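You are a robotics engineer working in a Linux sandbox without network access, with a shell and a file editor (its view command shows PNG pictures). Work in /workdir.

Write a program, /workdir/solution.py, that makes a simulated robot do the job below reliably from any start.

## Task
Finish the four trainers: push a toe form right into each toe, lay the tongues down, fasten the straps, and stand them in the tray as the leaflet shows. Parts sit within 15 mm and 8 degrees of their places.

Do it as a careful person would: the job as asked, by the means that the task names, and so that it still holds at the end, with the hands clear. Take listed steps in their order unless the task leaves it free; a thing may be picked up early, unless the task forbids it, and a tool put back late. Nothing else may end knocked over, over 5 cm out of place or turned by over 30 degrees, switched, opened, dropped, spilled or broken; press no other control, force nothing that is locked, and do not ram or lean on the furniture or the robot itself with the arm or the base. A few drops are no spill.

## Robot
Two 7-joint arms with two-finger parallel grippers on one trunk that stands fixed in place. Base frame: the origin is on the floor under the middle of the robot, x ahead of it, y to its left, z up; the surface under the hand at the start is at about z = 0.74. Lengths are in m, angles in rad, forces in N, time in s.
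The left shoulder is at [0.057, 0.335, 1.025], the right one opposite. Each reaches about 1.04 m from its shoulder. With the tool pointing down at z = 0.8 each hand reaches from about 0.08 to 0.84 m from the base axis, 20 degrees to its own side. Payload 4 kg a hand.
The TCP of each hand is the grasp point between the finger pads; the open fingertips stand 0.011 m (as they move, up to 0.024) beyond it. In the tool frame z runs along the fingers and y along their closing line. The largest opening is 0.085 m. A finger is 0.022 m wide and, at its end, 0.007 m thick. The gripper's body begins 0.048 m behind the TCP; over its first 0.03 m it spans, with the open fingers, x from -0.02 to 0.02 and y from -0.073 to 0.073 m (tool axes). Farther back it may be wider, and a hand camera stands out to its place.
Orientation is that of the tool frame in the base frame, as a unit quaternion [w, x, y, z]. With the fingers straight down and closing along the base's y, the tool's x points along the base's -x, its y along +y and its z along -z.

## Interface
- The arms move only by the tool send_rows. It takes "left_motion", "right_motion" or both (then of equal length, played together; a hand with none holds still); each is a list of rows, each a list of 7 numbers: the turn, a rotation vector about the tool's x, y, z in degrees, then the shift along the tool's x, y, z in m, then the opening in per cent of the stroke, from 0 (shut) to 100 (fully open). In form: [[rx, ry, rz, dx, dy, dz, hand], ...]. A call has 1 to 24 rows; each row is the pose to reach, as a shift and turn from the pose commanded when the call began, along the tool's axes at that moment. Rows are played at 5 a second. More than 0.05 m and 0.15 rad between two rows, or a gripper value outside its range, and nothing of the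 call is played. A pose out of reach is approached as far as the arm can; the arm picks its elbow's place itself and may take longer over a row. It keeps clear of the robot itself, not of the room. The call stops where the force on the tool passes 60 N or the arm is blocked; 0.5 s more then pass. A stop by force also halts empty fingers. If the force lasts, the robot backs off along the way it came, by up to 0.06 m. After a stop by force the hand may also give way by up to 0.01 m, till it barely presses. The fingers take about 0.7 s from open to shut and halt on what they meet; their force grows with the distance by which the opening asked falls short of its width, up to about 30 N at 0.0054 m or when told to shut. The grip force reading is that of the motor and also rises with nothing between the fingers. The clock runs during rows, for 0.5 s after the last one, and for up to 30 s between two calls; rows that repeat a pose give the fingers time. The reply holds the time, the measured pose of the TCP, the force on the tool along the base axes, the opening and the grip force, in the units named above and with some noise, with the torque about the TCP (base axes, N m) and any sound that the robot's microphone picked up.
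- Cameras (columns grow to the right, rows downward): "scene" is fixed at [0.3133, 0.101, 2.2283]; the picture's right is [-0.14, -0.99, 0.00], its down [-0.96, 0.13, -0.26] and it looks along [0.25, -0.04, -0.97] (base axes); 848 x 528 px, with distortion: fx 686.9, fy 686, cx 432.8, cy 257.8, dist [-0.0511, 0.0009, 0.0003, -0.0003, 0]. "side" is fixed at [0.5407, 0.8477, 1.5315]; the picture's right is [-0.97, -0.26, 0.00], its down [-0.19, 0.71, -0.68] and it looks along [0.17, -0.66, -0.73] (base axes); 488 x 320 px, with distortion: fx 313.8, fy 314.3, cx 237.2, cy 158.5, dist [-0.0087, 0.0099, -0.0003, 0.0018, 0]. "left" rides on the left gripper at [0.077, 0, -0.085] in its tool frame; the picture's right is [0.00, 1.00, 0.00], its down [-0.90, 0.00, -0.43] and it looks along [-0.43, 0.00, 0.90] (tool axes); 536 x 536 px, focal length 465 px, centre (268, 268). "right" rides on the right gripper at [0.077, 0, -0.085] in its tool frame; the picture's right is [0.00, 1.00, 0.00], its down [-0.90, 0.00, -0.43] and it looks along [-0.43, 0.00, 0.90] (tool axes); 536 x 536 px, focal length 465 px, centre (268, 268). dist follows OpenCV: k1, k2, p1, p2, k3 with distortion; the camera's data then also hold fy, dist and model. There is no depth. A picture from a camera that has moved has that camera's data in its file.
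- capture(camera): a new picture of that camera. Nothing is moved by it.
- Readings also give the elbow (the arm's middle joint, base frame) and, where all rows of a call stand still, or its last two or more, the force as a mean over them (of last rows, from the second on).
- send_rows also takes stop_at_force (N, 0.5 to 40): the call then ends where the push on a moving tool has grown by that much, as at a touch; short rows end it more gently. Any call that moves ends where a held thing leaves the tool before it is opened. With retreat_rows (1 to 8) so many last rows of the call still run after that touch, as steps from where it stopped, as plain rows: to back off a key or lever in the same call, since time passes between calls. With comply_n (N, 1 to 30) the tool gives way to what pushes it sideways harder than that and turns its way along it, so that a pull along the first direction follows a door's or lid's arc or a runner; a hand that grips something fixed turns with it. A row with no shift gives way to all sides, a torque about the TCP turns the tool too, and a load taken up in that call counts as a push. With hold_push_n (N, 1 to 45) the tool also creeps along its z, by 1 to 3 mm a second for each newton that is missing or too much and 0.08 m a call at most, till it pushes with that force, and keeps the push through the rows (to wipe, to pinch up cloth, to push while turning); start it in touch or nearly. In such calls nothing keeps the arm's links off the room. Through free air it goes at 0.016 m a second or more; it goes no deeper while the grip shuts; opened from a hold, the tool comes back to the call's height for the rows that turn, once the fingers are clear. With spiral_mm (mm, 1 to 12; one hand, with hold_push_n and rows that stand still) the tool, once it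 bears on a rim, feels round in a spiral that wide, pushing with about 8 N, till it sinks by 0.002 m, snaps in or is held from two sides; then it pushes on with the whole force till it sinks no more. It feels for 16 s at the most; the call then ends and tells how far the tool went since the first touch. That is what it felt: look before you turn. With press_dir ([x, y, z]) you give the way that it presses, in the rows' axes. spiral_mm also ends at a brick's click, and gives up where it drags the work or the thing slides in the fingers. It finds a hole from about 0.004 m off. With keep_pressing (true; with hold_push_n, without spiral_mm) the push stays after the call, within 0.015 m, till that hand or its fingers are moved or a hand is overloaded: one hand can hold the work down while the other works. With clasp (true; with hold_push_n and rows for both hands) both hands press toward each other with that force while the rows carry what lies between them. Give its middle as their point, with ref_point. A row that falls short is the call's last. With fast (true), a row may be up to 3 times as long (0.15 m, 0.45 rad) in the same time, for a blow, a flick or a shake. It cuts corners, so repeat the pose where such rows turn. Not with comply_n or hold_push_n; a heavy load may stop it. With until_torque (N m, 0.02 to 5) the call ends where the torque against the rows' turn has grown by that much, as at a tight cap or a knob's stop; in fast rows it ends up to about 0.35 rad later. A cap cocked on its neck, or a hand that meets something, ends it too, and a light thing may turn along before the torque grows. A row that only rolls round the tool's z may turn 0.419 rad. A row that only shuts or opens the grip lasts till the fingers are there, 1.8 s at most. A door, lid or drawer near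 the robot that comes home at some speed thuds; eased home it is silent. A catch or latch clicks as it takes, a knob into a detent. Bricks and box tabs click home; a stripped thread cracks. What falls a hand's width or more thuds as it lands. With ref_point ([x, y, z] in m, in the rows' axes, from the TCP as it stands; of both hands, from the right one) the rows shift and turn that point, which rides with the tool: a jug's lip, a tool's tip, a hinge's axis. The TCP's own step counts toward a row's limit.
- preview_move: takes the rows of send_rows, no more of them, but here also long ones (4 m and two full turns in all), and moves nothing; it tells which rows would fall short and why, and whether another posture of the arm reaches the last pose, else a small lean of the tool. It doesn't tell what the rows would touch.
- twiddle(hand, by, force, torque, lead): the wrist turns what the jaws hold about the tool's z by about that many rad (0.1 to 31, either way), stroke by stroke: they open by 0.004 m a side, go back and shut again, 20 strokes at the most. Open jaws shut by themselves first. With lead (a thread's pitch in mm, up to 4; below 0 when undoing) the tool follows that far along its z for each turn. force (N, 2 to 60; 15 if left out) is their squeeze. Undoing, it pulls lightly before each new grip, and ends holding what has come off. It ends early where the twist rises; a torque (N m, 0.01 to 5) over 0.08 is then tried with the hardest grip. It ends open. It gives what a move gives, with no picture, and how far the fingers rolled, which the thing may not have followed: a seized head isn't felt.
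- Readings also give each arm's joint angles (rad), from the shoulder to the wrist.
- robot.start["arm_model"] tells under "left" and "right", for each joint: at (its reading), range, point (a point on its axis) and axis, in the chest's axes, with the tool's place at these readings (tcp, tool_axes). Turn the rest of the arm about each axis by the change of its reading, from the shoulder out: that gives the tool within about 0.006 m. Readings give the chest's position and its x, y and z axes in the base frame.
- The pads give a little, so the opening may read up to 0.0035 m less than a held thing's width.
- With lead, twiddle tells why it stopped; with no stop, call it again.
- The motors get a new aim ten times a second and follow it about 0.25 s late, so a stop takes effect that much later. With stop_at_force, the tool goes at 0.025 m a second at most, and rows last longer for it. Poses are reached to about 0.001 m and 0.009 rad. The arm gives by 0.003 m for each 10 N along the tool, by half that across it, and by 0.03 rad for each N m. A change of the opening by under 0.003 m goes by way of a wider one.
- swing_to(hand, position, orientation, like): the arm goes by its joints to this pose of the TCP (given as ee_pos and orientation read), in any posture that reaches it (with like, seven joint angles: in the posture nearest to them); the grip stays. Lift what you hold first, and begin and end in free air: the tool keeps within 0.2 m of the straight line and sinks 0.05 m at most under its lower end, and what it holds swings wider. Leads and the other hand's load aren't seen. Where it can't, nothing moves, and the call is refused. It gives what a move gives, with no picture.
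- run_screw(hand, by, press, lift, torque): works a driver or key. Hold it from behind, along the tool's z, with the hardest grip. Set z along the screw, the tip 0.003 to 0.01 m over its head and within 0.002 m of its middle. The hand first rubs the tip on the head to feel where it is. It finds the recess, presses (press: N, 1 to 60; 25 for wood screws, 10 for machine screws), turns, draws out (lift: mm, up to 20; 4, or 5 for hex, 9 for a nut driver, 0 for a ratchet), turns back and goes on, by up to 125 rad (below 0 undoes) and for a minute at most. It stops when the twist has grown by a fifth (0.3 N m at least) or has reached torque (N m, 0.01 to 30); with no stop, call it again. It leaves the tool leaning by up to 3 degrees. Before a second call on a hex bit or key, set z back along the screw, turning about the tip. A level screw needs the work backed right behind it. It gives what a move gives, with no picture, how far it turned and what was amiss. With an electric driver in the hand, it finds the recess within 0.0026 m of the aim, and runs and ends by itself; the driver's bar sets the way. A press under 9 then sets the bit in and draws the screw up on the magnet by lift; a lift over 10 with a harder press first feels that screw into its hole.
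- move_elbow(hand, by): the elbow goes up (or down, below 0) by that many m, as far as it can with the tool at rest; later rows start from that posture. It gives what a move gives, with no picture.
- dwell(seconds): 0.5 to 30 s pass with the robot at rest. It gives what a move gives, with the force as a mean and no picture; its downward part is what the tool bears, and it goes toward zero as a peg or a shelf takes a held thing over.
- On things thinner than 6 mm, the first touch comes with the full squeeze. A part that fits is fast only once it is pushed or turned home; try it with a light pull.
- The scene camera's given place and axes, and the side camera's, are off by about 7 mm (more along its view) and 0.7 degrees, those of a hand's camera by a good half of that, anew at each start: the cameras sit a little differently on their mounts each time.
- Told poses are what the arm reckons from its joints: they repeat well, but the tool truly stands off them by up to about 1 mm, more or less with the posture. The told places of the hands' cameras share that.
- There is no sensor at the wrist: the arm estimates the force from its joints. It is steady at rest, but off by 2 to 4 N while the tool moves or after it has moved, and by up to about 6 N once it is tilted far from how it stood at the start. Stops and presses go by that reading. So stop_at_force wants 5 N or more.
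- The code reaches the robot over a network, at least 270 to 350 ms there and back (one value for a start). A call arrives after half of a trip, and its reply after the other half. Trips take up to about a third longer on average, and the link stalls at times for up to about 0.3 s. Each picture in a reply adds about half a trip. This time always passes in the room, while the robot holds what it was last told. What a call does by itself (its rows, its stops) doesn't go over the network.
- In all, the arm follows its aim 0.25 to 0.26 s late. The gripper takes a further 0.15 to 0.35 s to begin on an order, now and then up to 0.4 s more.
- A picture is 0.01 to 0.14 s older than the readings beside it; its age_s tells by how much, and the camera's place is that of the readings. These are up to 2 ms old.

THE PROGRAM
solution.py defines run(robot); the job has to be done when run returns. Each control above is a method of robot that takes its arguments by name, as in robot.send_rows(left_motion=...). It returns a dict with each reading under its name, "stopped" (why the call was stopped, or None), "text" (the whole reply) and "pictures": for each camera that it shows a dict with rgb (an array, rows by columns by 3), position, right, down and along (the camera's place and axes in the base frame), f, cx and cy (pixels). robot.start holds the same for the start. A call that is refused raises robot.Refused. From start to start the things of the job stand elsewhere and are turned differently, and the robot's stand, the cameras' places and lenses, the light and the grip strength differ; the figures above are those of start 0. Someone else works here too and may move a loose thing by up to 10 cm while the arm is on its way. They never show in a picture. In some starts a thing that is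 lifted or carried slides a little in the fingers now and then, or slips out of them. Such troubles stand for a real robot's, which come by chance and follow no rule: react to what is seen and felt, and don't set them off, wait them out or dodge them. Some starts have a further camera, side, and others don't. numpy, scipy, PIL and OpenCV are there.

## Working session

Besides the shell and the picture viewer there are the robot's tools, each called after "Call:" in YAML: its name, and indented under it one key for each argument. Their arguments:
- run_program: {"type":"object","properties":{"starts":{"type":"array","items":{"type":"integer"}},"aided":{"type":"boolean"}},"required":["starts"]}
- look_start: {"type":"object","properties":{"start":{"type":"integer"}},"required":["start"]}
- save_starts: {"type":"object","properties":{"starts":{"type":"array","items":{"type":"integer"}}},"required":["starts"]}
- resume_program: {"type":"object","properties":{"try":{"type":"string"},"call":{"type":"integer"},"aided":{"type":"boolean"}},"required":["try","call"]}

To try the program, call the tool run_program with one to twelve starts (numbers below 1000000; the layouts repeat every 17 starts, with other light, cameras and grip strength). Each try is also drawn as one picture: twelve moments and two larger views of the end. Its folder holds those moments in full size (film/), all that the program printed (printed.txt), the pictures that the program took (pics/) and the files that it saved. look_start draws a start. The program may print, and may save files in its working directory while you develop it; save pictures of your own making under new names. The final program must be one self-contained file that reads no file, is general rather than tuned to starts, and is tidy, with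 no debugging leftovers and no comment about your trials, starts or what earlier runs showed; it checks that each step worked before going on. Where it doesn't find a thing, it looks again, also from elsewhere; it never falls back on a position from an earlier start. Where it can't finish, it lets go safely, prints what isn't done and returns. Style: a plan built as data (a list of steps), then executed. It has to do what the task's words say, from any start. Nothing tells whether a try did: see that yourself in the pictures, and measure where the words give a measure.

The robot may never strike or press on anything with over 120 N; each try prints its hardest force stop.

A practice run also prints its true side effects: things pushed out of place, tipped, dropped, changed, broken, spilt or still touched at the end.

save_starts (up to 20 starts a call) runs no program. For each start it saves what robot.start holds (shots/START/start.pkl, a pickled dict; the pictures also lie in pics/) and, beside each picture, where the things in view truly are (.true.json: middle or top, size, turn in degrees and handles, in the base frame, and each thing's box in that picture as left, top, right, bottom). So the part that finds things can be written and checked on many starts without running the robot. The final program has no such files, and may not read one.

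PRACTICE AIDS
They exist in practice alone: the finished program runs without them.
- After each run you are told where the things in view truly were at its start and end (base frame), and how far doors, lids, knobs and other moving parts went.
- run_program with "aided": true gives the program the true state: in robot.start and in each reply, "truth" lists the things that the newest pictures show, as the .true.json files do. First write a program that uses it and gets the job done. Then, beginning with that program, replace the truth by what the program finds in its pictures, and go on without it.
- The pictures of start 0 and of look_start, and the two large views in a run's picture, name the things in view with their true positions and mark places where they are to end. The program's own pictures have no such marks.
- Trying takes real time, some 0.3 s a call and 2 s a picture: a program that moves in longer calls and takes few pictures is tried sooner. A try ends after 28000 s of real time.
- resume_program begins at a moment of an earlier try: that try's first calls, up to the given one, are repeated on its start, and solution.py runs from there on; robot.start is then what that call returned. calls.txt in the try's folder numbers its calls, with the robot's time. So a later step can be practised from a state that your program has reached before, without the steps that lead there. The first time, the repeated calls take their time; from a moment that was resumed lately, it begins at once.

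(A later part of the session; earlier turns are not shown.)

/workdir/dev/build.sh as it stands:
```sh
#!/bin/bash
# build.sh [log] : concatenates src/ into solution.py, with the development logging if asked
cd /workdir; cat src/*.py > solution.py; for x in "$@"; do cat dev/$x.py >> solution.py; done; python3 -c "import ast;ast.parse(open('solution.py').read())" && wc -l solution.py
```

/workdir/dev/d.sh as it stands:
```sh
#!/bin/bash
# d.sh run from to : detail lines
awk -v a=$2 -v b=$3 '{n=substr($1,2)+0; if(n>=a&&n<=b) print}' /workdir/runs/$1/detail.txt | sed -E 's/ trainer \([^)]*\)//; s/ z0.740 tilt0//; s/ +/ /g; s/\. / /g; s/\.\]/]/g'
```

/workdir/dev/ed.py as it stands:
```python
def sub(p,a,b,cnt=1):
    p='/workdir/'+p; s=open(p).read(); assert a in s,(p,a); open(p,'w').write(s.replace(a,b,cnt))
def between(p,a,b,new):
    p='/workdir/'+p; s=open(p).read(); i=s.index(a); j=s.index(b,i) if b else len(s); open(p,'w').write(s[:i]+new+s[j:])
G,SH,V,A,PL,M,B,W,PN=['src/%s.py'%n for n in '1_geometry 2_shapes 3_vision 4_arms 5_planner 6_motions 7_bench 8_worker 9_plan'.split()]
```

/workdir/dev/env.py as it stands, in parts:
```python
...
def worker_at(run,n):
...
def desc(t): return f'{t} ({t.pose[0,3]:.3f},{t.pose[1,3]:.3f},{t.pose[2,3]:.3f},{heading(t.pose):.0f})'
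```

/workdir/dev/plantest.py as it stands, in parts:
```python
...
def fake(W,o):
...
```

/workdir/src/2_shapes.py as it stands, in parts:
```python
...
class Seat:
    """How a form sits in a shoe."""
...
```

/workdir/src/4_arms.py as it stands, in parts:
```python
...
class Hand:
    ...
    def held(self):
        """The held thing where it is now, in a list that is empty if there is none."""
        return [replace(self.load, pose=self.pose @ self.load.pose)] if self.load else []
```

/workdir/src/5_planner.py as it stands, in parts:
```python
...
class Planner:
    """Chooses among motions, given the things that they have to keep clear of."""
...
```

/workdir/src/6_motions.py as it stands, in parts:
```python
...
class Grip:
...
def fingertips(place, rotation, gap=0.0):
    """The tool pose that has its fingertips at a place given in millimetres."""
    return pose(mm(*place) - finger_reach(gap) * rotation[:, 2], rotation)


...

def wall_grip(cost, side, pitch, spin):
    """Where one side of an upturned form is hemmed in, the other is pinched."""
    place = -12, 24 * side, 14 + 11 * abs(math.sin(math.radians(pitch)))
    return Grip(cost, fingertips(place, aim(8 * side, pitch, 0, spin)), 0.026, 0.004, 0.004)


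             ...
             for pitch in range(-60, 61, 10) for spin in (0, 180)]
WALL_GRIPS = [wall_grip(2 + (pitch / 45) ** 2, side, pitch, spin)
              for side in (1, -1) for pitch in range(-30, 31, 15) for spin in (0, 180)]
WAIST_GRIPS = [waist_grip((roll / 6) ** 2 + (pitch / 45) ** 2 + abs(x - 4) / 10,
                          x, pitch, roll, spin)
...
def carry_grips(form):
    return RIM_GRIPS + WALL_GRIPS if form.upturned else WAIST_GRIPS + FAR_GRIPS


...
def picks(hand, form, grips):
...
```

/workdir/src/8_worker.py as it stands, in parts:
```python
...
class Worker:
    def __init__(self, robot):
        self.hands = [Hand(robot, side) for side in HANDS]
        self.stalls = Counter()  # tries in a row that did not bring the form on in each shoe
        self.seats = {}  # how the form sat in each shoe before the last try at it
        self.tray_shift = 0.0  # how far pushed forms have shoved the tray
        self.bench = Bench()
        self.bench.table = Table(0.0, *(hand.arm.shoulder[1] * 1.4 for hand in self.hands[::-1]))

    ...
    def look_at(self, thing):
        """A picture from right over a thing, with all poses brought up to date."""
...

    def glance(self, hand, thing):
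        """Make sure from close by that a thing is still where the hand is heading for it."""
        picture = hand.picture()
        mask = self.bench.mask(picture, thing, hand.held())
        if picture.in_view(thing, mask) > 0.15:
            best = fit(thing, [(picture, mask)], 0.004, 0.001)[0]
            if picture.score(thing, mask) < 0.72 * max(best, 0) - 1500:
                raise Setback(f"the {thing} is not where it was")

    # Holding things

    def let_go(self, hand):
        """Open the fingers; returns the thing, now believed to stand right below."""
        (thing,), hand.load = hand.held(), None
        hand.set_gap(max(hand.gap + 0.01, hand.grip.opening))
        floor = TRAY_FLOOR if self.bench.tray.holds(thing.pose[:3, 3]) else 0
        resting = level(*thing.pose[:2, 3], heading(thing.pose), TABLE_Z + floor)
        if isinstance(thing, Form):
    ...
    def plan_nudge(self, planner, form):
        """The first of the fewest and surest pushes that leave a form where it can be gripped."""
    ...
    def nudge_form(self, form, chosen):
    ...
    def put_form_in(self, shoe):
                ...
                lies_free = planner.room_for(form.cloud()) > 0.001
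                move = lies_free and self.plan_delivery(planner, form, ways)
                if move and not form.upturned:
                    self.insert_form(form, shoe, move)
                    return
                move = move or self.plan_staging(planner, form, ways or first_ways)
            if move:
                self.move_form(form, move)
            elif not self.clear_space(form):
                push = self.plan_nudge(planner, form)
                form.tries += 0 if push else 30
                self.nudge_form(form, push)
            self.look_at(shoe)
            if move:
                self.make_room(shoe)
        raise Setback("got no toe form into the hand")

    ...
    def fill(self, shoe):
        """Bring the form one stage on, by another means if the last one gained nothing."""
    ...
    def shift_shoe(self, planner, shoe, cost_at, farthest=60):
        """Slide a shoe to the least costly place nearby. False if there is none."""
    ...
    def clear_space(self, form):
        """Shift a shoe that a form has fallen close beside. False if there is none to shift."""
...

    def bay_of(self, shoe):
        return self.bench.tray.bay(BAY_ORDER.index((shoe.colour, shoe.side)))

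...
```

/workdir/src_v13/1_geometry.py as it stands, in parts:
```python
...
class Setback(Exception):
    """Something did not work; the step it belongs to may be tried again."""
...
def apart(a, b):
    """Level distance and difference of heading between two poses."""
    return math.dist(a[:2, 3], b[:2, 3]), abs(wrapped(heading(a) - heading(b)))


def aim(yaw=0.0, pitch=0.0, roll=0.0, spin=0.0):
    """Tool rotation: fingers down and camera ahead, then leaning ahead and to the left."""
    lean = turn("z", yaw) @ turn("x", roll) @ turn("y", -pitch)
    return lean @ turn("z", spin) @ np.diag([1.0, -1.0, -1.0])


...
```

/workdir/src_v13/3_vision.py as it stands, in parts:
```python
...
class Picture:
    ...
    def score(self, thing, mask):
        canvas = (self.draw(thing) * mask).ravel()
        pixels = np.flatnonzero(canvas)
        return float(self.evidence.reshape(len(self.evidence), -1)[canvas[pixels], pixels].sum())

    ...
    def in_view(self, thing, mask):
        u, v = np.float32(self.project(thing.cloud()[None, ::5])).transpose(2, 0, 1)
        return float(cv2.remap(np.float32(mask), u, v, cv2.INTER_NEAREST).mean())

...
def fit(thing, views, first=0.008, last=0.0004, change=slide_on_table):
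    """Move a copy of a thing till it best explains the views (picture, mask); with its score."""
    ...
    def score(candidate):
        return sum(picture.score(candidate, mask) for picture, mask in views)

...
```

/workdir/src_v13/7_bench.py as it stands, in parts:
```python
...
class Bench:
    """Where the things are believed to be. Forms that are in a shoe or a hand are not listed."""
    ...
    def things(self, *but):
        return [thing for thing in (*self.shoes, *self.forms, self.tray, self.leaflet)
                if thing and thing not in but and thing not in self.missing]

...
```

```bash
cd /workdir && cat dev/x7.py dev/x8.py dev/show.py; sed -n 1,260p src/3_vision.py
```

```text
# ================= experiment: recoveries of the real program after deliberate releases and skews =================
import random as _rd
def _run(spy):
    W = Worker(spy); B = W.bench; W.survey(); rng = _rd.Random(int(1e6 * B.tray.pose[0, 3])); budget = [3]
    must = Hand.must_move
    def must_move(hand, goals, step=0.03, touch=None):
        if step == 0.041 and isinstance(hand.load, Form) and budget[0] and not hand.load.upturned and hand.grip.width != 0.03:
            F = goals[-1] @ hand.load.pose
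            if rng.random() < (0.7 if F[2, 2] < 0.8 else 0.15):
                budget[0] -= 1; path = subdivided(hand.asked_pose, goals, step)
                k = rng.randrange(max(4, int(0.15 * len(path))), len(path) - 1); hand.move(path[:k - 3], step); part = (path + [path[-1]] * 3)[k - 3:k + 3]
                rows = [np.r_[Rotation.from_matrix(c[:3, :3]).as_rotvec(degrees=True), c[:3, 3], 53 if i < 1 else 70].tolist() for i, c in enumerate(inverse(hand.asked_pose) @ np.array(part))]
                hand.read(spy.send_rows(**{hand.side + '_motion': rows})); hand.asked_pose = hand.pose
                hand.read(spy.send_rows(**{hand.side + '_motion': [[0] * 6 + [70]] * 4})); hand.asked_pose = hand.pose
                print('INJECTED', k, len(path), [(t['centre'], t['tilt']) for t in spy.truth if t['name'] == 'toe form' and math.dist(t['centre'][:2], hand.pose[:2, 3]) < 0.2])
                raise Setback('released on purpose')
        return must(hand, goals, step, touch)
    Hand.must_move = must_move
    for n, step in enumerate(make_plan(W)[:4]):
        if not carry_out(W, step): print('not done', step.words)


# ================= experiment: forms let fall on or beside other forms, or on the tray's rim =================
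import random as _rd
def _run(spy):
    W = Worker(spy); B = W.bench; W.survey(); rng = _rd.Random(int(1e6 * B.tray.pose[0, 3])); budget = {'left': 1, 'right': 1}
    must = Hand.must_move
    def must_move(hand, goals, step=0.03, touch=None):
        if step == 0.041 and isinstance(hand.load, Form) and budget[hand.side] and not hand.load.upturned and hand.grip.width != 0.03 and B.forms:
            F = hand.asked_pose @ hand.load.pose
            other = min(B.forms, key=lambda f: apart(f.pose, F)[0])
            if apart(other.pose, F)[0] < 0.3:
                to = carry(other.pose, mm(rng.uniform(-20, 20), rng.choice((1, -1)) * rng.uniform(22, 38), 0)) - F[:3, 3]
                up = over(hand, hand.asked_pose, rng.uniform(0.07, 0.11))
                must(hand, goals[:2] + [up, hand.arm.drawn_in(shifted(up, *to[:2]))], 0.02); budget[hand.side] -= 1
                hand.read(spy.send_rows(**{hand.side + '_motion': [[0] * 6 + [70]] * 6})); hand.asked_pose = hand.pose; hand.asked_gap = 0.062
                print('INJECTED', [(t['centre'], t['tilt']) for t in spy.truth if t['name'] == 'toe form' and math.dist(t['centre'][:2], hand.pose[:2, 3]) < 0.2])
                raise Setback('released on purpose')
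        return must(hand, goals, step, touch)
    Hand.must_move = must_move
    for n, step in enumerate(make_plan(W)[:4]):
        if not carry_out(W, step): print('not done', step.words)
import sys; sys.path.insert(0,'/workdir/dev')
from env import *
# show.py cols size run:n,n,n run:n ...
ims=[]
for a in sys.argv[3:]:
    run,ns=a.split(':'); C=caps(run)
    for n in ns.split(','):
        im=cv2.imread(C[int(n)]['png']); cv2.putText(im,f'{run[4:]} #{n}',(5,20),0,0.7,(0,0,255),2); ims.append(cv2.resize(im,(int(sys.argv[2]),)*2,interpolation=cv2.INTER_AREA))
c=int(sys.argv[1]); ims+=[np.zeros_like(ims[0])]*(-len(ims)%c)
cv2.imwrite('/workdir/v/show.png',np.vstack([np.hstack(ims[i:i+c]) for i in range(0,len(ims),c)]))
# ------------------------------------------------------------------------------------ vision

CAMERA_MOUNT = pose((0.077, 0, -0.085), turn("y", -25.5) @ turn("z", 90))
TABLE_TINT = np.float32([0.62, 1.0, 0.78])

# For each kind of patch in a thing's outline: how well each class of pixel speaks for it.
PATCHES = {
    "around": {},
    "leather": {"white": 1, "grey": 0.2, "blue": 0.5, "green": 0.5, "table": -1, "dark": -1},
    "blue": {"blue": 2, "table": -1, "dark": -1},
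    "green": {"green": 2, "table": -0.5, "dark": -1},
    "lining": {"white": 0.5, "grey": 0.5, "table": -0.5, "dark": -0.3},
    "black": {"dark": 1, "white": -1, "grey": -1, "table": -1, "blue": -1, "green": -1},
    "gloss": {"dark": 1, "white": -1, "grey": 0.3, "table": -0.5, "blue": -1, "green": -1},
    "hollow": {"dark": 1, "white": -1, "grey": 0.5, "table": 0.1},
    "sticker": {"white": 2, "grey": 1, "dark": -2},
    "tongue": {"white": 0.8, "grey": 0.4, "blue": 0.8, "green": 0.8, "table": -0.5},
    "strap": {"white": 0.5, "grey": 0.1, "table": -0.5, "dark": -0.5},
    "plain": {"white": 1, "grey": 1, "table": -1, "dark": -1},
    "shaded": {"white": 1, "grey": 1, "table": -1, "dark": -0.2},
}
PATCH_CODES = {name: code for code, name in enumerate(PATCHES, 1)}


@lru_cache(maxsize=None)
def shoe_patches(colour, side, tongue_down, strapped):
    rear, front = strap_edges(side, strapped)
    parts = [("leather", np.vstack([ring(SOLE, 3), ring(SOLE, 27), ring(UPPER, 45)]), "hull"),
             ("leather", np.vstack([ring(UPPER, 45), ring(COLLAR)]), "hull"),
             (colour, ring(TOE_MESH), "outline"),
             ("lining", ring(OPENING), "outline"),
             ("black", ring(INSOLE, 24), "lining"),
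             ("sticker", disc(-60, 24, 10), "black"),
             ("tongue", tongue_outline(tongue_down), "hull")]
    parts += [("strap", np.vstack([rear[i:i + 2], front[i:i + 2]]), "hull")
              for i in range(len(rear) - 1)]
    toe_inward = level(0, 0, 1.15 * side)
    return [(kind, carry(toe_inward, points), manner) for kind, points, manner in parts]


@lru_cache(maxsize=None)
def form_patches(upturned):
    shell = carry(UPTURN if upturned else pose(), np.vstack(FORM_ARCHES))
    body = [("around", shell * (1.2, 1.35, 1), "hull"), ("black", shell, "hull")]
    if upturned:
        return body + [("hollow", shell * (0.85, 0.65, 0.6) + mm(-6, 0, 2), "hull")]
    return body + [("gloss", shell * (0.8, 0.55, 0.6) + mm(-4, 0, 12), "hull"),
                   ("sticker", disc(-31, 37.5, 8), "outline")]


def patches(thing):
    """How a thing looks: (kind, points, how it is drawn or what it shows through), in order."""
    if isinstance(thing, Shoe):
        return shoe_patches(thing.colour, thing.side, thing.tongue_down, thing.strapped)
    if isinstance(thing, Form):
        return form_patches(thing.upturned)
    if isinstance(thing, Tray):
        body = np.vstack([rectangle(*TRAY_HALF, TRAY_HEIGHT), rectangle(*(TRAY_HALF - 0.003), 0)])
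        return [("around", body * (1.1, 1.06, 1), "hull"), ("shaded", body, "hull")]
    return [("plain", np.vstack(thing.edges), "hull")]


def classify(rgb):
    """Soft classes of the pixels; the table's own green serves to even out light and cast."""
    image = cv2.GaussianBlur(rgb.astype(np.float32), (0, 0), 1.0) + 8
    red, green, blue = np.log(image).transpose(2, 0, 1)
    cloth = (2 * green - red - blue > 0.55) & (green - blue > 0.15) & (image[..., 1] > 70)
    unclipped = ramp(image.min(2), 250, 228)
    reference = np.median(image[cloth], 0) if cloth.mean() > 0.01 else 150 * TABLE_TINT
    image *= TABLE_TINT / reference
    red, green, blue = np.log(image).transpose(2, 0, 1)
    over_red, over_blue = green - red, green - blue
    cloth = (cloth & (image[..., 1] > 0.6) & (over_blue > 0.17)).astype(np.float32)
    light = ((cv2.blur(cloth * image[..., 1], (201, 201)) + 0.02)
             / (cv2.blur(cloth, (201, 201)) + 0.02))
    bright = image[..., 1] / light
    speckle = cv2.getStructuringElement(cv2.MORPH_ELLIPSE, (7, 7))
    dark = ramp(cv2.morphologyEx(bright, cv2.MORPH_OPEN, speckle), 0.62, 0.44)
    tinted = ramp(over_red, 0.17, 0.33) * (1 - dark) * unclipped
    table = tinted * ramp(over_blue - 0.25 * over_red, -0.02, 0.05)
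    mesh = ramp(over_blue, -0.10, -0.20) * (1 - dark - tinted) * unclipped
    plain = 1 - dark - tinted - mesh
    white = plain * ramp(bright, 1.0, 1.35)
    return {"dark": dark, "table": table, "green": tinted - table, "blue": mesh,
            "white": white, "grey": plain - white,
            "dyed": ramp(np.abs(np.maximum(green, blue) - red), 0.2, 0.35) * unclipped}, bright


def roughness(image, scale):
    return np.std(image - cv2.GaussianBlur(image, (0, 0), scale))


def tool_of(shot):
    told = pose(shot["position"], np.column_stack([shot[k] for k in ("right", "down", "along")]))
    return told @ inverse(CAMERA_MOUNT)


def sight_pads(shots):
    """Points on the edges of the open pads (tool frame) and the directions in which they show."""
    tip, half = finger_reach(FULL_GAP), FULL_GAP / 2
    edges = [((-0.007, half, tip), (0.007, half, tip), -1),
             ((-0.011, half, tip - 0.005), (-0.011, half, tip - 0.028), -1),
             ((0.011, half + 0.0013, tip - 0.005), (0.011, half + 0.0013, tip - 0.022), 1)]
    spots = np.vstack([np.linspace(a, b, 16) * (1, s, 1) for a, b, _ in edges for s in (1, -1)])
    brighter = np.repeat([way * s for _, _, way in edges for s in (1, -1)], 16)
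    greys = [np.log(shot["rgb"].astype(np.float32).mean(2) + 8) for shot in shots]
    focus, centre = shots[0]["f"], np.array([shots[0]["cx"], shots[0]["cy"]]) - 0.5

    def directions(changes):
        seen = carry(inverse(CAMERA_MOUNT), spots) - changes[:, None, :3]
        roll = changes[:, None, 3:] / 0.06 * (1, -1)
        return (seen[..., :2] + roll * seen[..., 1::-1]) / seen[..., 2:]

    best = np.zeros(4)
    for step, count, rolls, blur in ((0.0012, 15, 0, 3), (0.0004, 4, 4, 1.5), (0.0001, 4, 4, 1)):
        slope = np.median([np.gradient(cv2.GaussianBlur(grey, (0, 0), blur), axis=1) * blur
                           for grey in greys], 0)
        span = range(-count, count + 1)
        grid = best + step * np.array(list(itertools.product(span, span, span,
                                                             range(-rolls, rolls + 1))))
        slopes = (cv2.remap(slope, np.float32(directions(part) * focus + centre), None,
                            cv2.INTER_LINEAR) for part in np.array_split(grid, 30))
        best = grid[np.hstack([np.tanh(4 * brighter * part).mean(1) for part in slopes]).argmax()]
    return spots, directions(best[None])[0]


def matched_rays(shots):
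    """For each pair of pictures: both tool poses and the rays to the features that they share."""
    sift, matcher = cv2.SIFT_create(contrastThreshold=0.02), cv2.BFMatcher()
    marked = []
    for shot in shots:
        marks, traits = sift.detectAndCompute(cv2.cvtColor(shot["rgb"], cv2.COLOR_RGB2GRAY), None)
        if len(marks) > 10:
            plane = (np.array([m.pt for m in marks]) + 0.25 - (shot["cx"], shot["cy"])) / shot["f"]
            marked.append((tool_of(shot), np.column_stack([plane, np.ones(len(marks))]), traits))
    pairs = []
    for (tool_a, rays_a, traits_a), (tool_b, rays_b, traits_b) in itertools.combinations(marked, 2):
        sure = [(first.queryIdx, first.trainIdx)
                for first, second in matcher.knnMatch(traits_a, traits_b, k=2)
                if first.distance < 0.7 * second.distance]
        if len(sure) > 10 and math.dist(tool_a[:3, 3], tool_b[:3, 3]) > 0.05:
            in_a, in_b = np.array(sure).T
            pairs.append((tool_a, tool_b, rays_a[in_a], rays_b[in_b]))
    return pairs


def calibrate_mount(shots):
    """The camera's true pose on the hand: the pads show where they are and shared rays meet."""
    spots, shown = sight_pads(shots)
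    pairs, focus = matched_rays(shots), shots[0]["f"]

    def mount(change):
        return CAMERA_MOUNT @ pose(change[:3], Rotation.from_rotvec(change[3:]).as_matrix())

    def misfit(change):
        seen = carry(inverse(mount(change)), spots)
        errors = [focus * (seen[:, :2] / seen[:, 2:] - shown).ravel(), change[3:] / 0.02]
        for tool_a, tool_b, rays_a, rays_b in pairs:
            link = inverse(tool_a @ mount(change)) @ tool_b @ mount(change)
            normals = np.cross(link[:3, 3], rays_b @ link[:3, :3].T)
            errors.append(focus * (normals * rays_a).sum(1) / np.linalg.norm(normals, axis=1))
        return np.concatenate(errors)

    change = np.zeros(6)
    for tolerance in (8.0, 2.0, 0.6):
        change = least_squares(misfit, change, loss="cauchy", f_scale=tolerance, x_scale=0.005).x
    return mount(change)


class Picture:
    """A hand camera's picture, with the parts that the hand itself hides masked."""

    def __init__(self, shot, mount, gap):
        self.tool = tool_of(shot)
        self.camera = self.tool @ mount
        self.focus, self.centre = shot["f"], np.array([shot["cx"], shot["cy"]]) - 0.5
        self.classes, self.bright = classify(shot["rgb"])
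        self.size = self.bright.shape
        hidden = np.zeros(self.size, np.uint8)
        for box, side in itertools.product(corners(hand_boxes(gap)[:4]), (1, -1)):
            self.fill(hidden, carry(self.tool, box * (1, side, 1)), 1)
        self.free = cv2.dilate(hidden, np.ones((13, 13))) == 0
        self.evidence = np.stack([np.zeros(self.size, np.float32)] + [
            sum((weight * self.classes[name] for name, weight in weights.items()),
                np.zeros(self.size, np.float32)) for weights in PATCHES.values()])

    def project(self, points):
        seen = carry(inverse(self.camera), points)
        return seen[..., :2] / np.maximum(seen[..., 2:], 0.02) * self.focus + self.centre

    def ground(self, pixels, height):
        """Where the pixels' rays are at that height over the table."""
        rays = (pixels - self.centre) / self.focus @ self.camera[:3, :2].T + self.camera[:3, 2]
        drop = TABLE_Z + height - self.camera[2, 3]
        return self.camera[:3, 3] + rays * drop / np.minimum(rays[..., 2:], -0.05)

    def sample(self, image, points):
        """The image at a grid of points, and which of them are in plain view."""
        u, v = np.float32(self.project(points)).transpose(2, 0, 1)
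        return (cv2.remap(image, u, v, cv2.INTER_LINEAR),
                cv2.remap(np.float32(self.free), u, v, cv2.INTER_LINEAR) > 0.99)

    def fill(self, canvas, points, code, hull=True):
        outline = np.int32(np.round(self.project(points) * 16))
        cv2.fillPoly(canvas, [cv2.convexHull(outline) if hull else outline], code, shift=4)

    def draw(self, thing):
        canvas = np.zeros(self.size, np.uint8)
        for kind, points, manner in patches(thing):
            points = carry(thing.pose, points)
            if manner in PATCH_CODES:
                layer = np.zeros_like(canvas)
                self.fill(layer, points, PATCH_CODES[manner])
                canvas[(layer == canvas) & (layer > 0)] = PATCH_CODES[kind]
            else:
                self.fill(canvas, points, PATCH_CODES[kind], manner == "hull")
        return canvas

    def besides(self, things):
        """Mask of what is hidden neither by the hand nor by these things."""
        covered = np.zeros(self.size, np.uint8)
        for thing in things:
            covered |= self.draw(thing) > PATCH_CODES["around"]
        return self.free & (cv2.dilate(covered, np.ones((5, 5))) == 0)

    def score(self, thing, mask):
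        canvas = (self.draw(thing) * mask).ravel()
        pixels = np.flatnonzero(canvas)
        return float(self.evidence.reshape(len(self.evidence), -1)[canvas[pixels], pixels].sum())

    def pixel_area(self, place):
        return (carry(inverse(self.camera), place)[2] / self.focus) ** 2

    def in_view(self, thing, mask):
        u, v = np.float32(self.project(thing.cloud()[None, ::5])).transpose(2, 0, 1)
        return float(cv2.remap(np.float32(mask), u, v, cv2.INTER_NEAREST).mean())

    def blobs(self, image, mask, height, least_area):
        """Middles of the blobs of a class that cover at least that area, largest first."""
        solid = cv2.morphologyEx(np.uint8((image > 0.5) & mask), cv2.MORPH_OPEN, np.ones((7, 7)))
        _, _, stats, middles = cv2.connectedComponentsWithStats(solid)
        found = []
        for pixels, middle in zip(stats[1:, cv2.CC_STAT_AREA], middles[1:]):
            place = self.ground(middle, height)
            area = pixels * self.pixel_area(place)
            if area > least_area:
                found.append((area, place))
        return [place for _, place in sorted(found, key=lambda entry: -entry[0])]


def likeness(thing, picture, mask):
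    """How well the least convincing visible patch of a thing matches; 1 is perfect."""
    allowance = Counter()
    if isinstance(thing, Shoe):
        tests = [(thing.colour, thing.colour), ("black", "dark"),
                 ("leather", "white", "grey", thing.colour)]
        allowance[thing.colour] = 0.35  # the tongue or a form may cover much of the toe
    elif isinstance(thing, Form):
        tests = [("black", "dark"), ("around", "table", "grey", "white")]
    else:
```

```bash
cd /workdir && sed -n 260,372p src/3_vision.py; ls runs/047_start121/cap_* | sed 's/.*cap_//; s/.pkl//' | tr '\n' ' ' | cut -c1-520; dev/d.sh 047_start121 134 141 | cut -c1-200
```

```text
    else:
        tests = [("shaded", "white", "grey", "dark"), ("around", "table", "dark")]
    canvas, shares = picture.draw(thing) * mask, []
    for kind, *names in tests:
        patch = canvas == PATCH_CODES[kind]
        if patch.sum() * picture.pixel_area(thing.pose[:3, 3]) > 0.0008:
            shares.append(allowance[kind]
                          + sum(picture.classes[name][patch].mean() for name in names))
    return min(shares, default=0.0)


def slide_on_table(x, y, swing):
    return level(x, y, math.degrees(swing))


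def fit(thing, views, first=0.008, last=0.0004, change=slide_on_table):
    """Move a copy of a thing till it best explains the views (picture, mask); with its score."""
    lever = 0.6 * np.abs(thing.surface).max()
    moves = [np.array(move) * sign for sign in (1, -1)
             for move in ((1, 0, 0), (0, 1, 0), (0, 0, 1), (0, 0.7, 0.7), (0, 0.7, -0.7))]

    def score(candidate):
        return sum(picture.score(candidate, mask) for picture, mask in views)

    best, step = score(thing), first
    for _ in range(60):
        before = best
        for x, y, swing in np.array(moves) * step:
            candidate = replace(thing, pose=thing.pose @ change(x, y, swing / lever))
            value = score(candidate)
            if value > best:
                best, thing = value, candidate
        if best == before:
            step /= 2
            if step < last:
                break
    return best, thing


def best_fit(guesses, views, keep=2, first=0.008):
    guesses = sorted(guesses, key=lambda guess: -sum(p.score(guess, mask) for p, mask in views))
    rough = [fit(guess, views, first, 0.002) for guess in guesses[:keep]]
    return fit(max(rough, key=lambda entry: entry[0])[1], views, 0.001)[1]


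def poses_around(place, offset, turns, z=TABLE_Z):
    """Poses of every heading that put a thing's point (offset, 0) at a place."""
    return [level(*place[:2], yaw, z) @ pose((-offset, 0, 0)) for yaw in turns]


def fit_by_toe(kinds, toe, picture, mask, floor=TABLE_Z):
    return best_fit([replace(kind, pose=frame) for kind in kinds
                     for frame in poses_around(toe, TOE_MIDDLE[0], range(0, 360, 12), floor)],
                    [(picture, mask)], keep=3)


def find_shoes(picture, kinds, others=()):
    """Upright shoes in a picture, each a copy of that one of the kinds which it resembles most."""
    found = []
    for colour in sorted({kind.colour for kind in kinds}):
        toes = picture.blobs(picture.classes[colour], picture.besides(others), TOE_MIDDLE[2], 8e-4)
        for toe in toes:
            mask = picture.besides([*others, *found])
            shoe = fit_by_toe([kind for kind in kinds if kind.colour == colour], toe, picture, mask)
            if picture.in_view(shoe, mask) > 0.55 and likeness(shoe, picture, mask) > 0.6:
                found.append(shoe)
    return found


def lies_upturned(form, picture):
    """Whether neither end of a form shows the sticker; as believed unless both are in view."""
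    ends = carry(form.pose, [disc(x, 37.5, 5.5) for x in (-31, 31)])
    values, seen = picture.sample(picture.bright, ends)
    return bool(np.percentile(values, 75, axis=1).max() < 1.2) if seen.all() else form.upturned


def find_stickers(picture, mask):
    """Places of the small bright spots that have dark all round them."""
    def dark_around(place):
        return picture.sample(picture.classes["dark"], place + disc(0, 0, 14)[None])[0].mean()

    _, _, stats, middles = cv2.connectedComponentsWithStats(np.uint8((picture.bright > 1.2) & mask))
    places = picture.ground(middles[1:], 0.04)
    return [place for place, pixels in zip(places, stats[1:, cv2.CC_STAT_AREA])
            if 5e-5 < pixels * picture.pixel_area(place) < 4e-4 and dark_around(place) > 0.6]


def find_forms(picture, tray, mask):
    """Forms by their stickers, which tells neighbours apart, and then in the dark that is left."""
    def fitted(guesses, first):
        return best_fit(guesses, [(picture, mask & picture.besides(found))], 3, first)

    def round_about(place, offset):
        floor = TABLE_Z + (TRAY_FLOOR if tray and tray.holds(place) else 0)
        return map(Form, poses_around(place, offset, range(0, 360, 15), floor))

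    def holes_ahead(frame):
        nose = carry(frame, lattice(range(30, 47), range(-14, 15), 10))
        return roughness(np.log(picture.sample(picture.bright, nose)[0] + 0.05), 2.5)

    def is_new(place):
        return all(math.dist(place[:2], form.pose[:2, 3]) > 0.045 for form in found)

    def convinces(form):
        own = mask & picture.besides(other for other in found if other is not form)
        return picture.in_view(form, own) > 0.6 and likeness(form, picture, own) > 0.58

    found = []
    for sticker in filter(is_new, find_stickers(picture, mask)):
        found.append(fitted(round_about(sticker, -0.031), 0.004))
    blobs = picture.blobs(picture.classes["dark"], mask & picture.besides(found), 0.02, 0.0014)
    for middle in filter(is_new, blobs):
        form = fitted(round_about(middle, 0), 0.016)
003 005 007 009 011 014 016 018 020 022 024 027 029 033 042 044 046 050 059 061 064 074 078 087 089 092 096 099 103 107 112 115 119 122 131 135 145 147 149 154 161 163 168 175 177 181 192 195 200 205 221 225 231 235 241 244 246 250 259 261 263 267 271 273 277 281 283 287 291 293 297 301 303 308 314 316 318 320 324 328 330 334 338 340 345 352 354 359 370 372 377 382 398 401 407 411 417 420 422 424 427 437 439 441 443 446 451 455 459 463 467 471 475 479 483 488 492 496 500 504 508 512 516 520 525 529 533 537 541 545 
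#134 t347 carry_form:1911 r [ 0.597 -0.381 0.904] g75.2 F[-0.3, 0.3, 1.4] | green left err(-0.4,0.3,0.5) T/S [59.9, 87.1]
#136 t351 carry_form:1915 r [ 0.606 -0.378 0.854] g75.2 F[-1.4, -0.5, 1.1] | green left err(-0.4,0.3,0.5) T/S [59.9, 87.1]
#137 t353 carry_form:1917 r [ 0.606 -0.378 0.855] g0.0 F[1.0, 0.5, 0.7] | green left err(5.6,-2.7,0.5) T/S [59.9, 88.0]
#138 t354 carry_form:1917 r [ 0.606 -0.378 0.855] g0.0 F[0.7, 1.0, 0.9] | green left err(5.6,-2.7,0.5) T/S [59.9, 88.0]
#139 t356 carry_form:1917 r [ 0.606 -0.378 0.855] g0.0 F[0.6, 1.1, 1.0] | green left err(5.6,-2.7,0.5) T/S [59.9, 88.0]
#140 t357 recover:1899 r [ 0.606 -0.378 0.855] g0.0 F[0.4, 1.4, 1.3] inhand [-84 -35 26] dtilt -52 dyaw 4 | green left err(5.6,-2.7,0.5) T/S [59.9, 88.0]
#141 t360 let_go:1878 r [ 0.606 -0.378 0.854] g75.6 F[-0.5, 1.6, 0.2] | green left err(5.6,-2.7,0.5) T/S [59.9, 87.8]
```

```bash
cd /workdir && python3 dev/show.py 5 330 047_start121:50,59,61,74,87,89,145,147,422,441,261,263,267,314,324; dev/d.sh 047_start121 50 58 | cut -c1-200;  dev/d.sh 047_start121 79 83 | cut -c1-200
```

```text
#51 t148 carry_form:1915 r [ 0.856 -0.331 0.777] g64.4 F[0.7, 0.3, -0.9]
#52 t150 carry_form:1917 r [ 0.856 -0.331 0.777] g49.2 F[0.6, 0.2, -1.2]
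#53 t154 carry_form:1921 r [ 0.643 -0.384 0.963] g43.9 F[0.9, 0.2, -0.9] inhand [ 64 -11 -110] dtilt -23 dyaw -9
#54 t156 recover:1899 r [ 0.643 -0.384 0.964] g44.9 F[-0.1, 0.1, 0.1] inhand [ 65 -11 -110] dtilt -23 dyaw -9
#55 t158 let_go:1878 r [ 0.643 -0.384 0.964] g64.0 F[-0.1, 0.5, -0.4]
#56 t159 rise:1740 r [ 0.644 -0.383 0.976] g64.0 F[0.6, 0.3, -0.2]
#57 t161 begin:1766 r [ 0.644 -0.384 0.975] g84.8 F[0.9, 1.6, -0.3]
#58 t165 travel:1745 r [ 0.519 -0.382 1.176] g84.8 F[1.6, 0.6, -0.3]
#79 t209 carry_form:1915 r [ 0.611 -0.381 0.854] g75.2 F[0.4, 0.5, 0.7] | green left err(1.1,0.3,0.4) T/S [60.0, 86.3]
#80 t212 carry_form:1917 r [ 0.617 -0.378 0.866] g5.3 F[5.8, 3.7, 17.8] | green left err(3.1,-2.7,0.4) T/S [59.9, 86.8]
#81 t213 carry_form:1917 r [ 0.617 -0.377 0.866] g0.0 F[5.5, 4.4, 15.2] | green left err(4.1,-2.7,0.4) T/S [59.9, 86.9]
#82 t215 recover:1899 r [ 0.617 -0.377 0.866] g0.0 F[5.6, 4.7, 15.8] inhand [-66 -33 -0] dtilt -79 dyaw -17 | green left err(4.1,-2.7,0.4) T/S [59.9, 86.9]
#83 t217 let_go:1878 r [ 0.617 -0.377 0.866] g75.2 F[0.9, -0.7, 0.8] | green left err(4.1,-2.7,0.4) T/S [59.9, 87.0]
```

View /workdir/v/show.png

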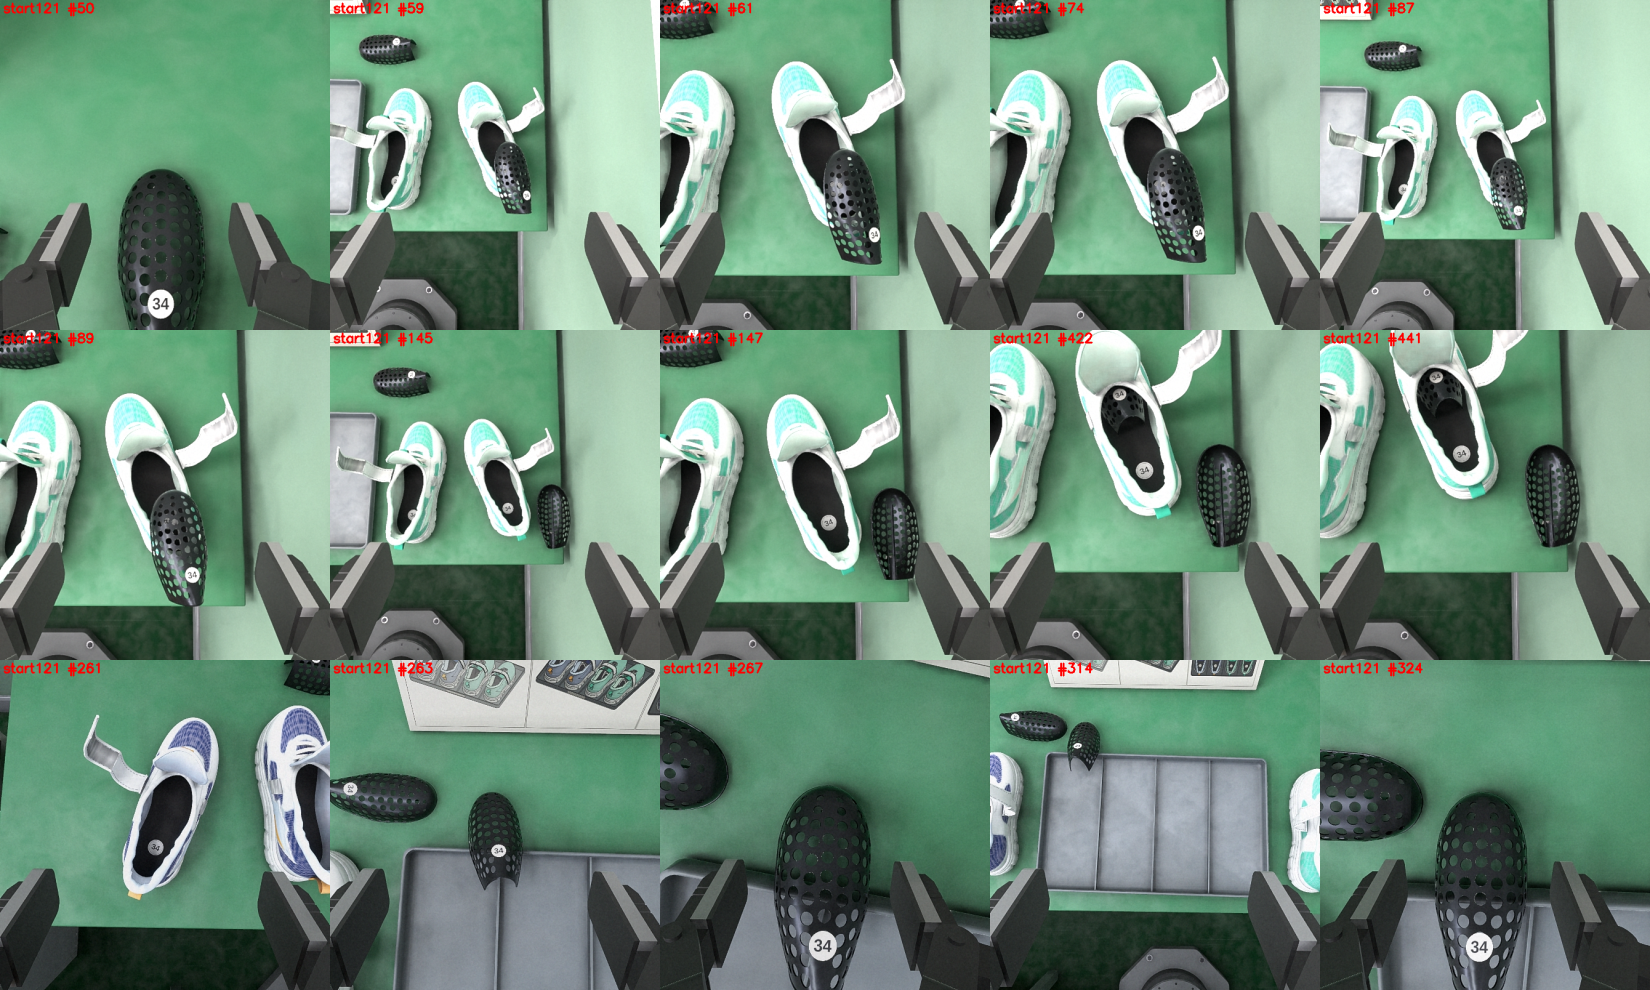

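```bash
cd /workdir/dev && python3 - <<'E'
from ed import *
between(W,"    def glance(self, hand, thing):","    # Holding things",'''    def glance(self, hand, thing):
        """Make sure from close by that a thing is still where the hand is heading for it."""
        if any(np.less(apart(doubted, thing.pose), (0.008, 10)).all() for doubted in self.doubts):
            return
        picture = hand.picture()
        mask = self.bench.mask(picture, thing, hand.held())
        if picture.in_view(thing, mask) > 0.15:
            best = fit(thing, [(picture, mask)], 0.004, 0.001)[0]
            if picture.score(thing, mask) < 0.72 * max(best, 0) - 1500:
                self.doubts = [*self.doubts[-1:], thing.pose]
                raise Setback(f"the {thing} is not where it was")

''')
sub(W,"""        self.bench = Bench()
""","""        self.doubts = []  # poses that a glance rejected; a thing found there again lies askew
        self.bench = Bench()
""")
sub(M,'''def wall_grip(cost, side, pitch, spin):
    """Where one side of an upturned form is hemmed in, the other is pinched."""
    place = -12, 24 * side, 14 + 11 * abs(math.sin(math.radians(pitch)))
    return Grip(cost, fingertips(place, aim(8 * side, pitch, 0, spin)), 0.026, 0.004, 0.004)
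''','''def wall_grip(cost, side, pitch, lean, spin):
    """Where one side of an upturned form is hemmed in, the other is pinched."""
    place = -12, (24 - lean / 8) * side, 14 + 11 * abs(math.sin(math.radians(pitch)))
    tool = fingertips(place, aim(8 * side, pitch, -side * lean, spin))
    return Grip(cost, tool, 0.026, 0.004, 0.004)
''')
sub(M,'''WALL_GRIPS = [wall_grip(2 + (pitch / 45) ** 2, side, pitch, spin)
              for side in (1, -1) for pitch in range(-30, 31, 15) for spin in (0, 180)]
''','''WALL_GRIPS = [wall_grip(2 + (pitch / 45) ** 2 + lean / 20, side, pitch, lean, spin)
              for side in (1, -1) for pitch in range(-30, 31, 15) for lean in (0, 12, 24)
              for spin in (0, 180)]
''')
sub(W,"""            elif not self.clear_space(form):
                push = self.plan_nudge(planner, form)
                form.tries += 0 if push else 30
                self.nudge_form(form, push)
""","""            elif not self.clear_space(form):
                self.free_form(planner, form)
""")
sub(W,"""    def bay_of(self, shoe):""",'''    def free_form(self, planner, form):
        """Push a form to where it can be gripped, or shift a shoe that bars the way to it."""
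        def hindrance(shoe):
            return 0 if Planner(self.bench.table, [shoe], []).best([barred]) else math.inf

        if push := self.plan_nudge(planner, form):
            self.nudge_form(form, push)
            return
        for shoe in heapq.nsmallest(2, self.bench.shoes, lambda shoe: apart(shoe.pose, form.pose)):
            planner = self.bench.planner(shoe, form)
            grips = (pick for hand in self.hands for pick in picks(hand, form, carry_grips(form)))
            barred = planner.best(grips) or self.plan_nudge(planner, form)
            if barred and self.look_at(shoe) and self.shift_shoe(planner, shoe, hindrance, 200):
                return
        form.tries += 30
        raise (Setback if self.bench.forms[1:] else DeadEnd)("found no way to get at a toe form")

    def bay_of(self, shoe):''')
E
cat > t121.py <<'E'
from plantest import *
print(wall_grip(0,1,0,24,0).tool[:3,2])
W,B,d=worker_at('047_start121',443)
print([desc(t)+str(getattr(t,'upturned','')) for t in B.things()])
B.forms=[f for f in B.forms if f.upturned]; B.forms[0].tries=0
for s in B.shoes: s.seat=None if 'green right' in str(s) else Seat(0)
o=[]; fake(W,o); t0=time.process_time()
try: W.fill([s for s in B.shoes if not s.seat][0])
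except Setback as e: o.append(str(e))
print(o,[desc(s) for s in B.shoes],time.process_time()-t0)
E
python3 t121.py
```

```text
[ 0.057 -0.403 -0.914]
['blue left trainer (0.662,0.386,0.740,3)', 'blue right trainer (0.665,0.541,0.740,-23)', 'green left trainer (0.680,-0.337,0.740,20)', 'green right trainer (0.638,-0.209,0.740,-7)', 'form (0.576,-0.461,0.740,1)True', 'form (0.792,0.231,0.745,-7)False', 'tray (0.651,0.089,0.740,-1)', 'leaflet (0.933,0.095,0.740,-0)']
['Dr22.8[g3.3 26r h201]', 'Dr3.7[g0.0 23r h47]', 'Dl5.6[g0.4 6r h41]', 'Ir6.8[17r h198]'] ['blue left trainer (0.662,0.386,0.740,3)', 'blue right trainer (0.665,0.541,0.740,-23)', 'green left trainer (0.680,-0.337,0.740,20)', 'green right trainer (0.638,-0.209,0.740,-7)'] 17.023436778
```

```bash
cd /workdir
sed -i 's/(0.7 if F\[2, 2\] < 0.8 else 0.15)/(0.55 if F[2, 2] < 0.8 else 0.4)/' dev/x7.py && dev/build.sh log x7 && cp -r src src_v14
```

```text
2547 solution.py
```

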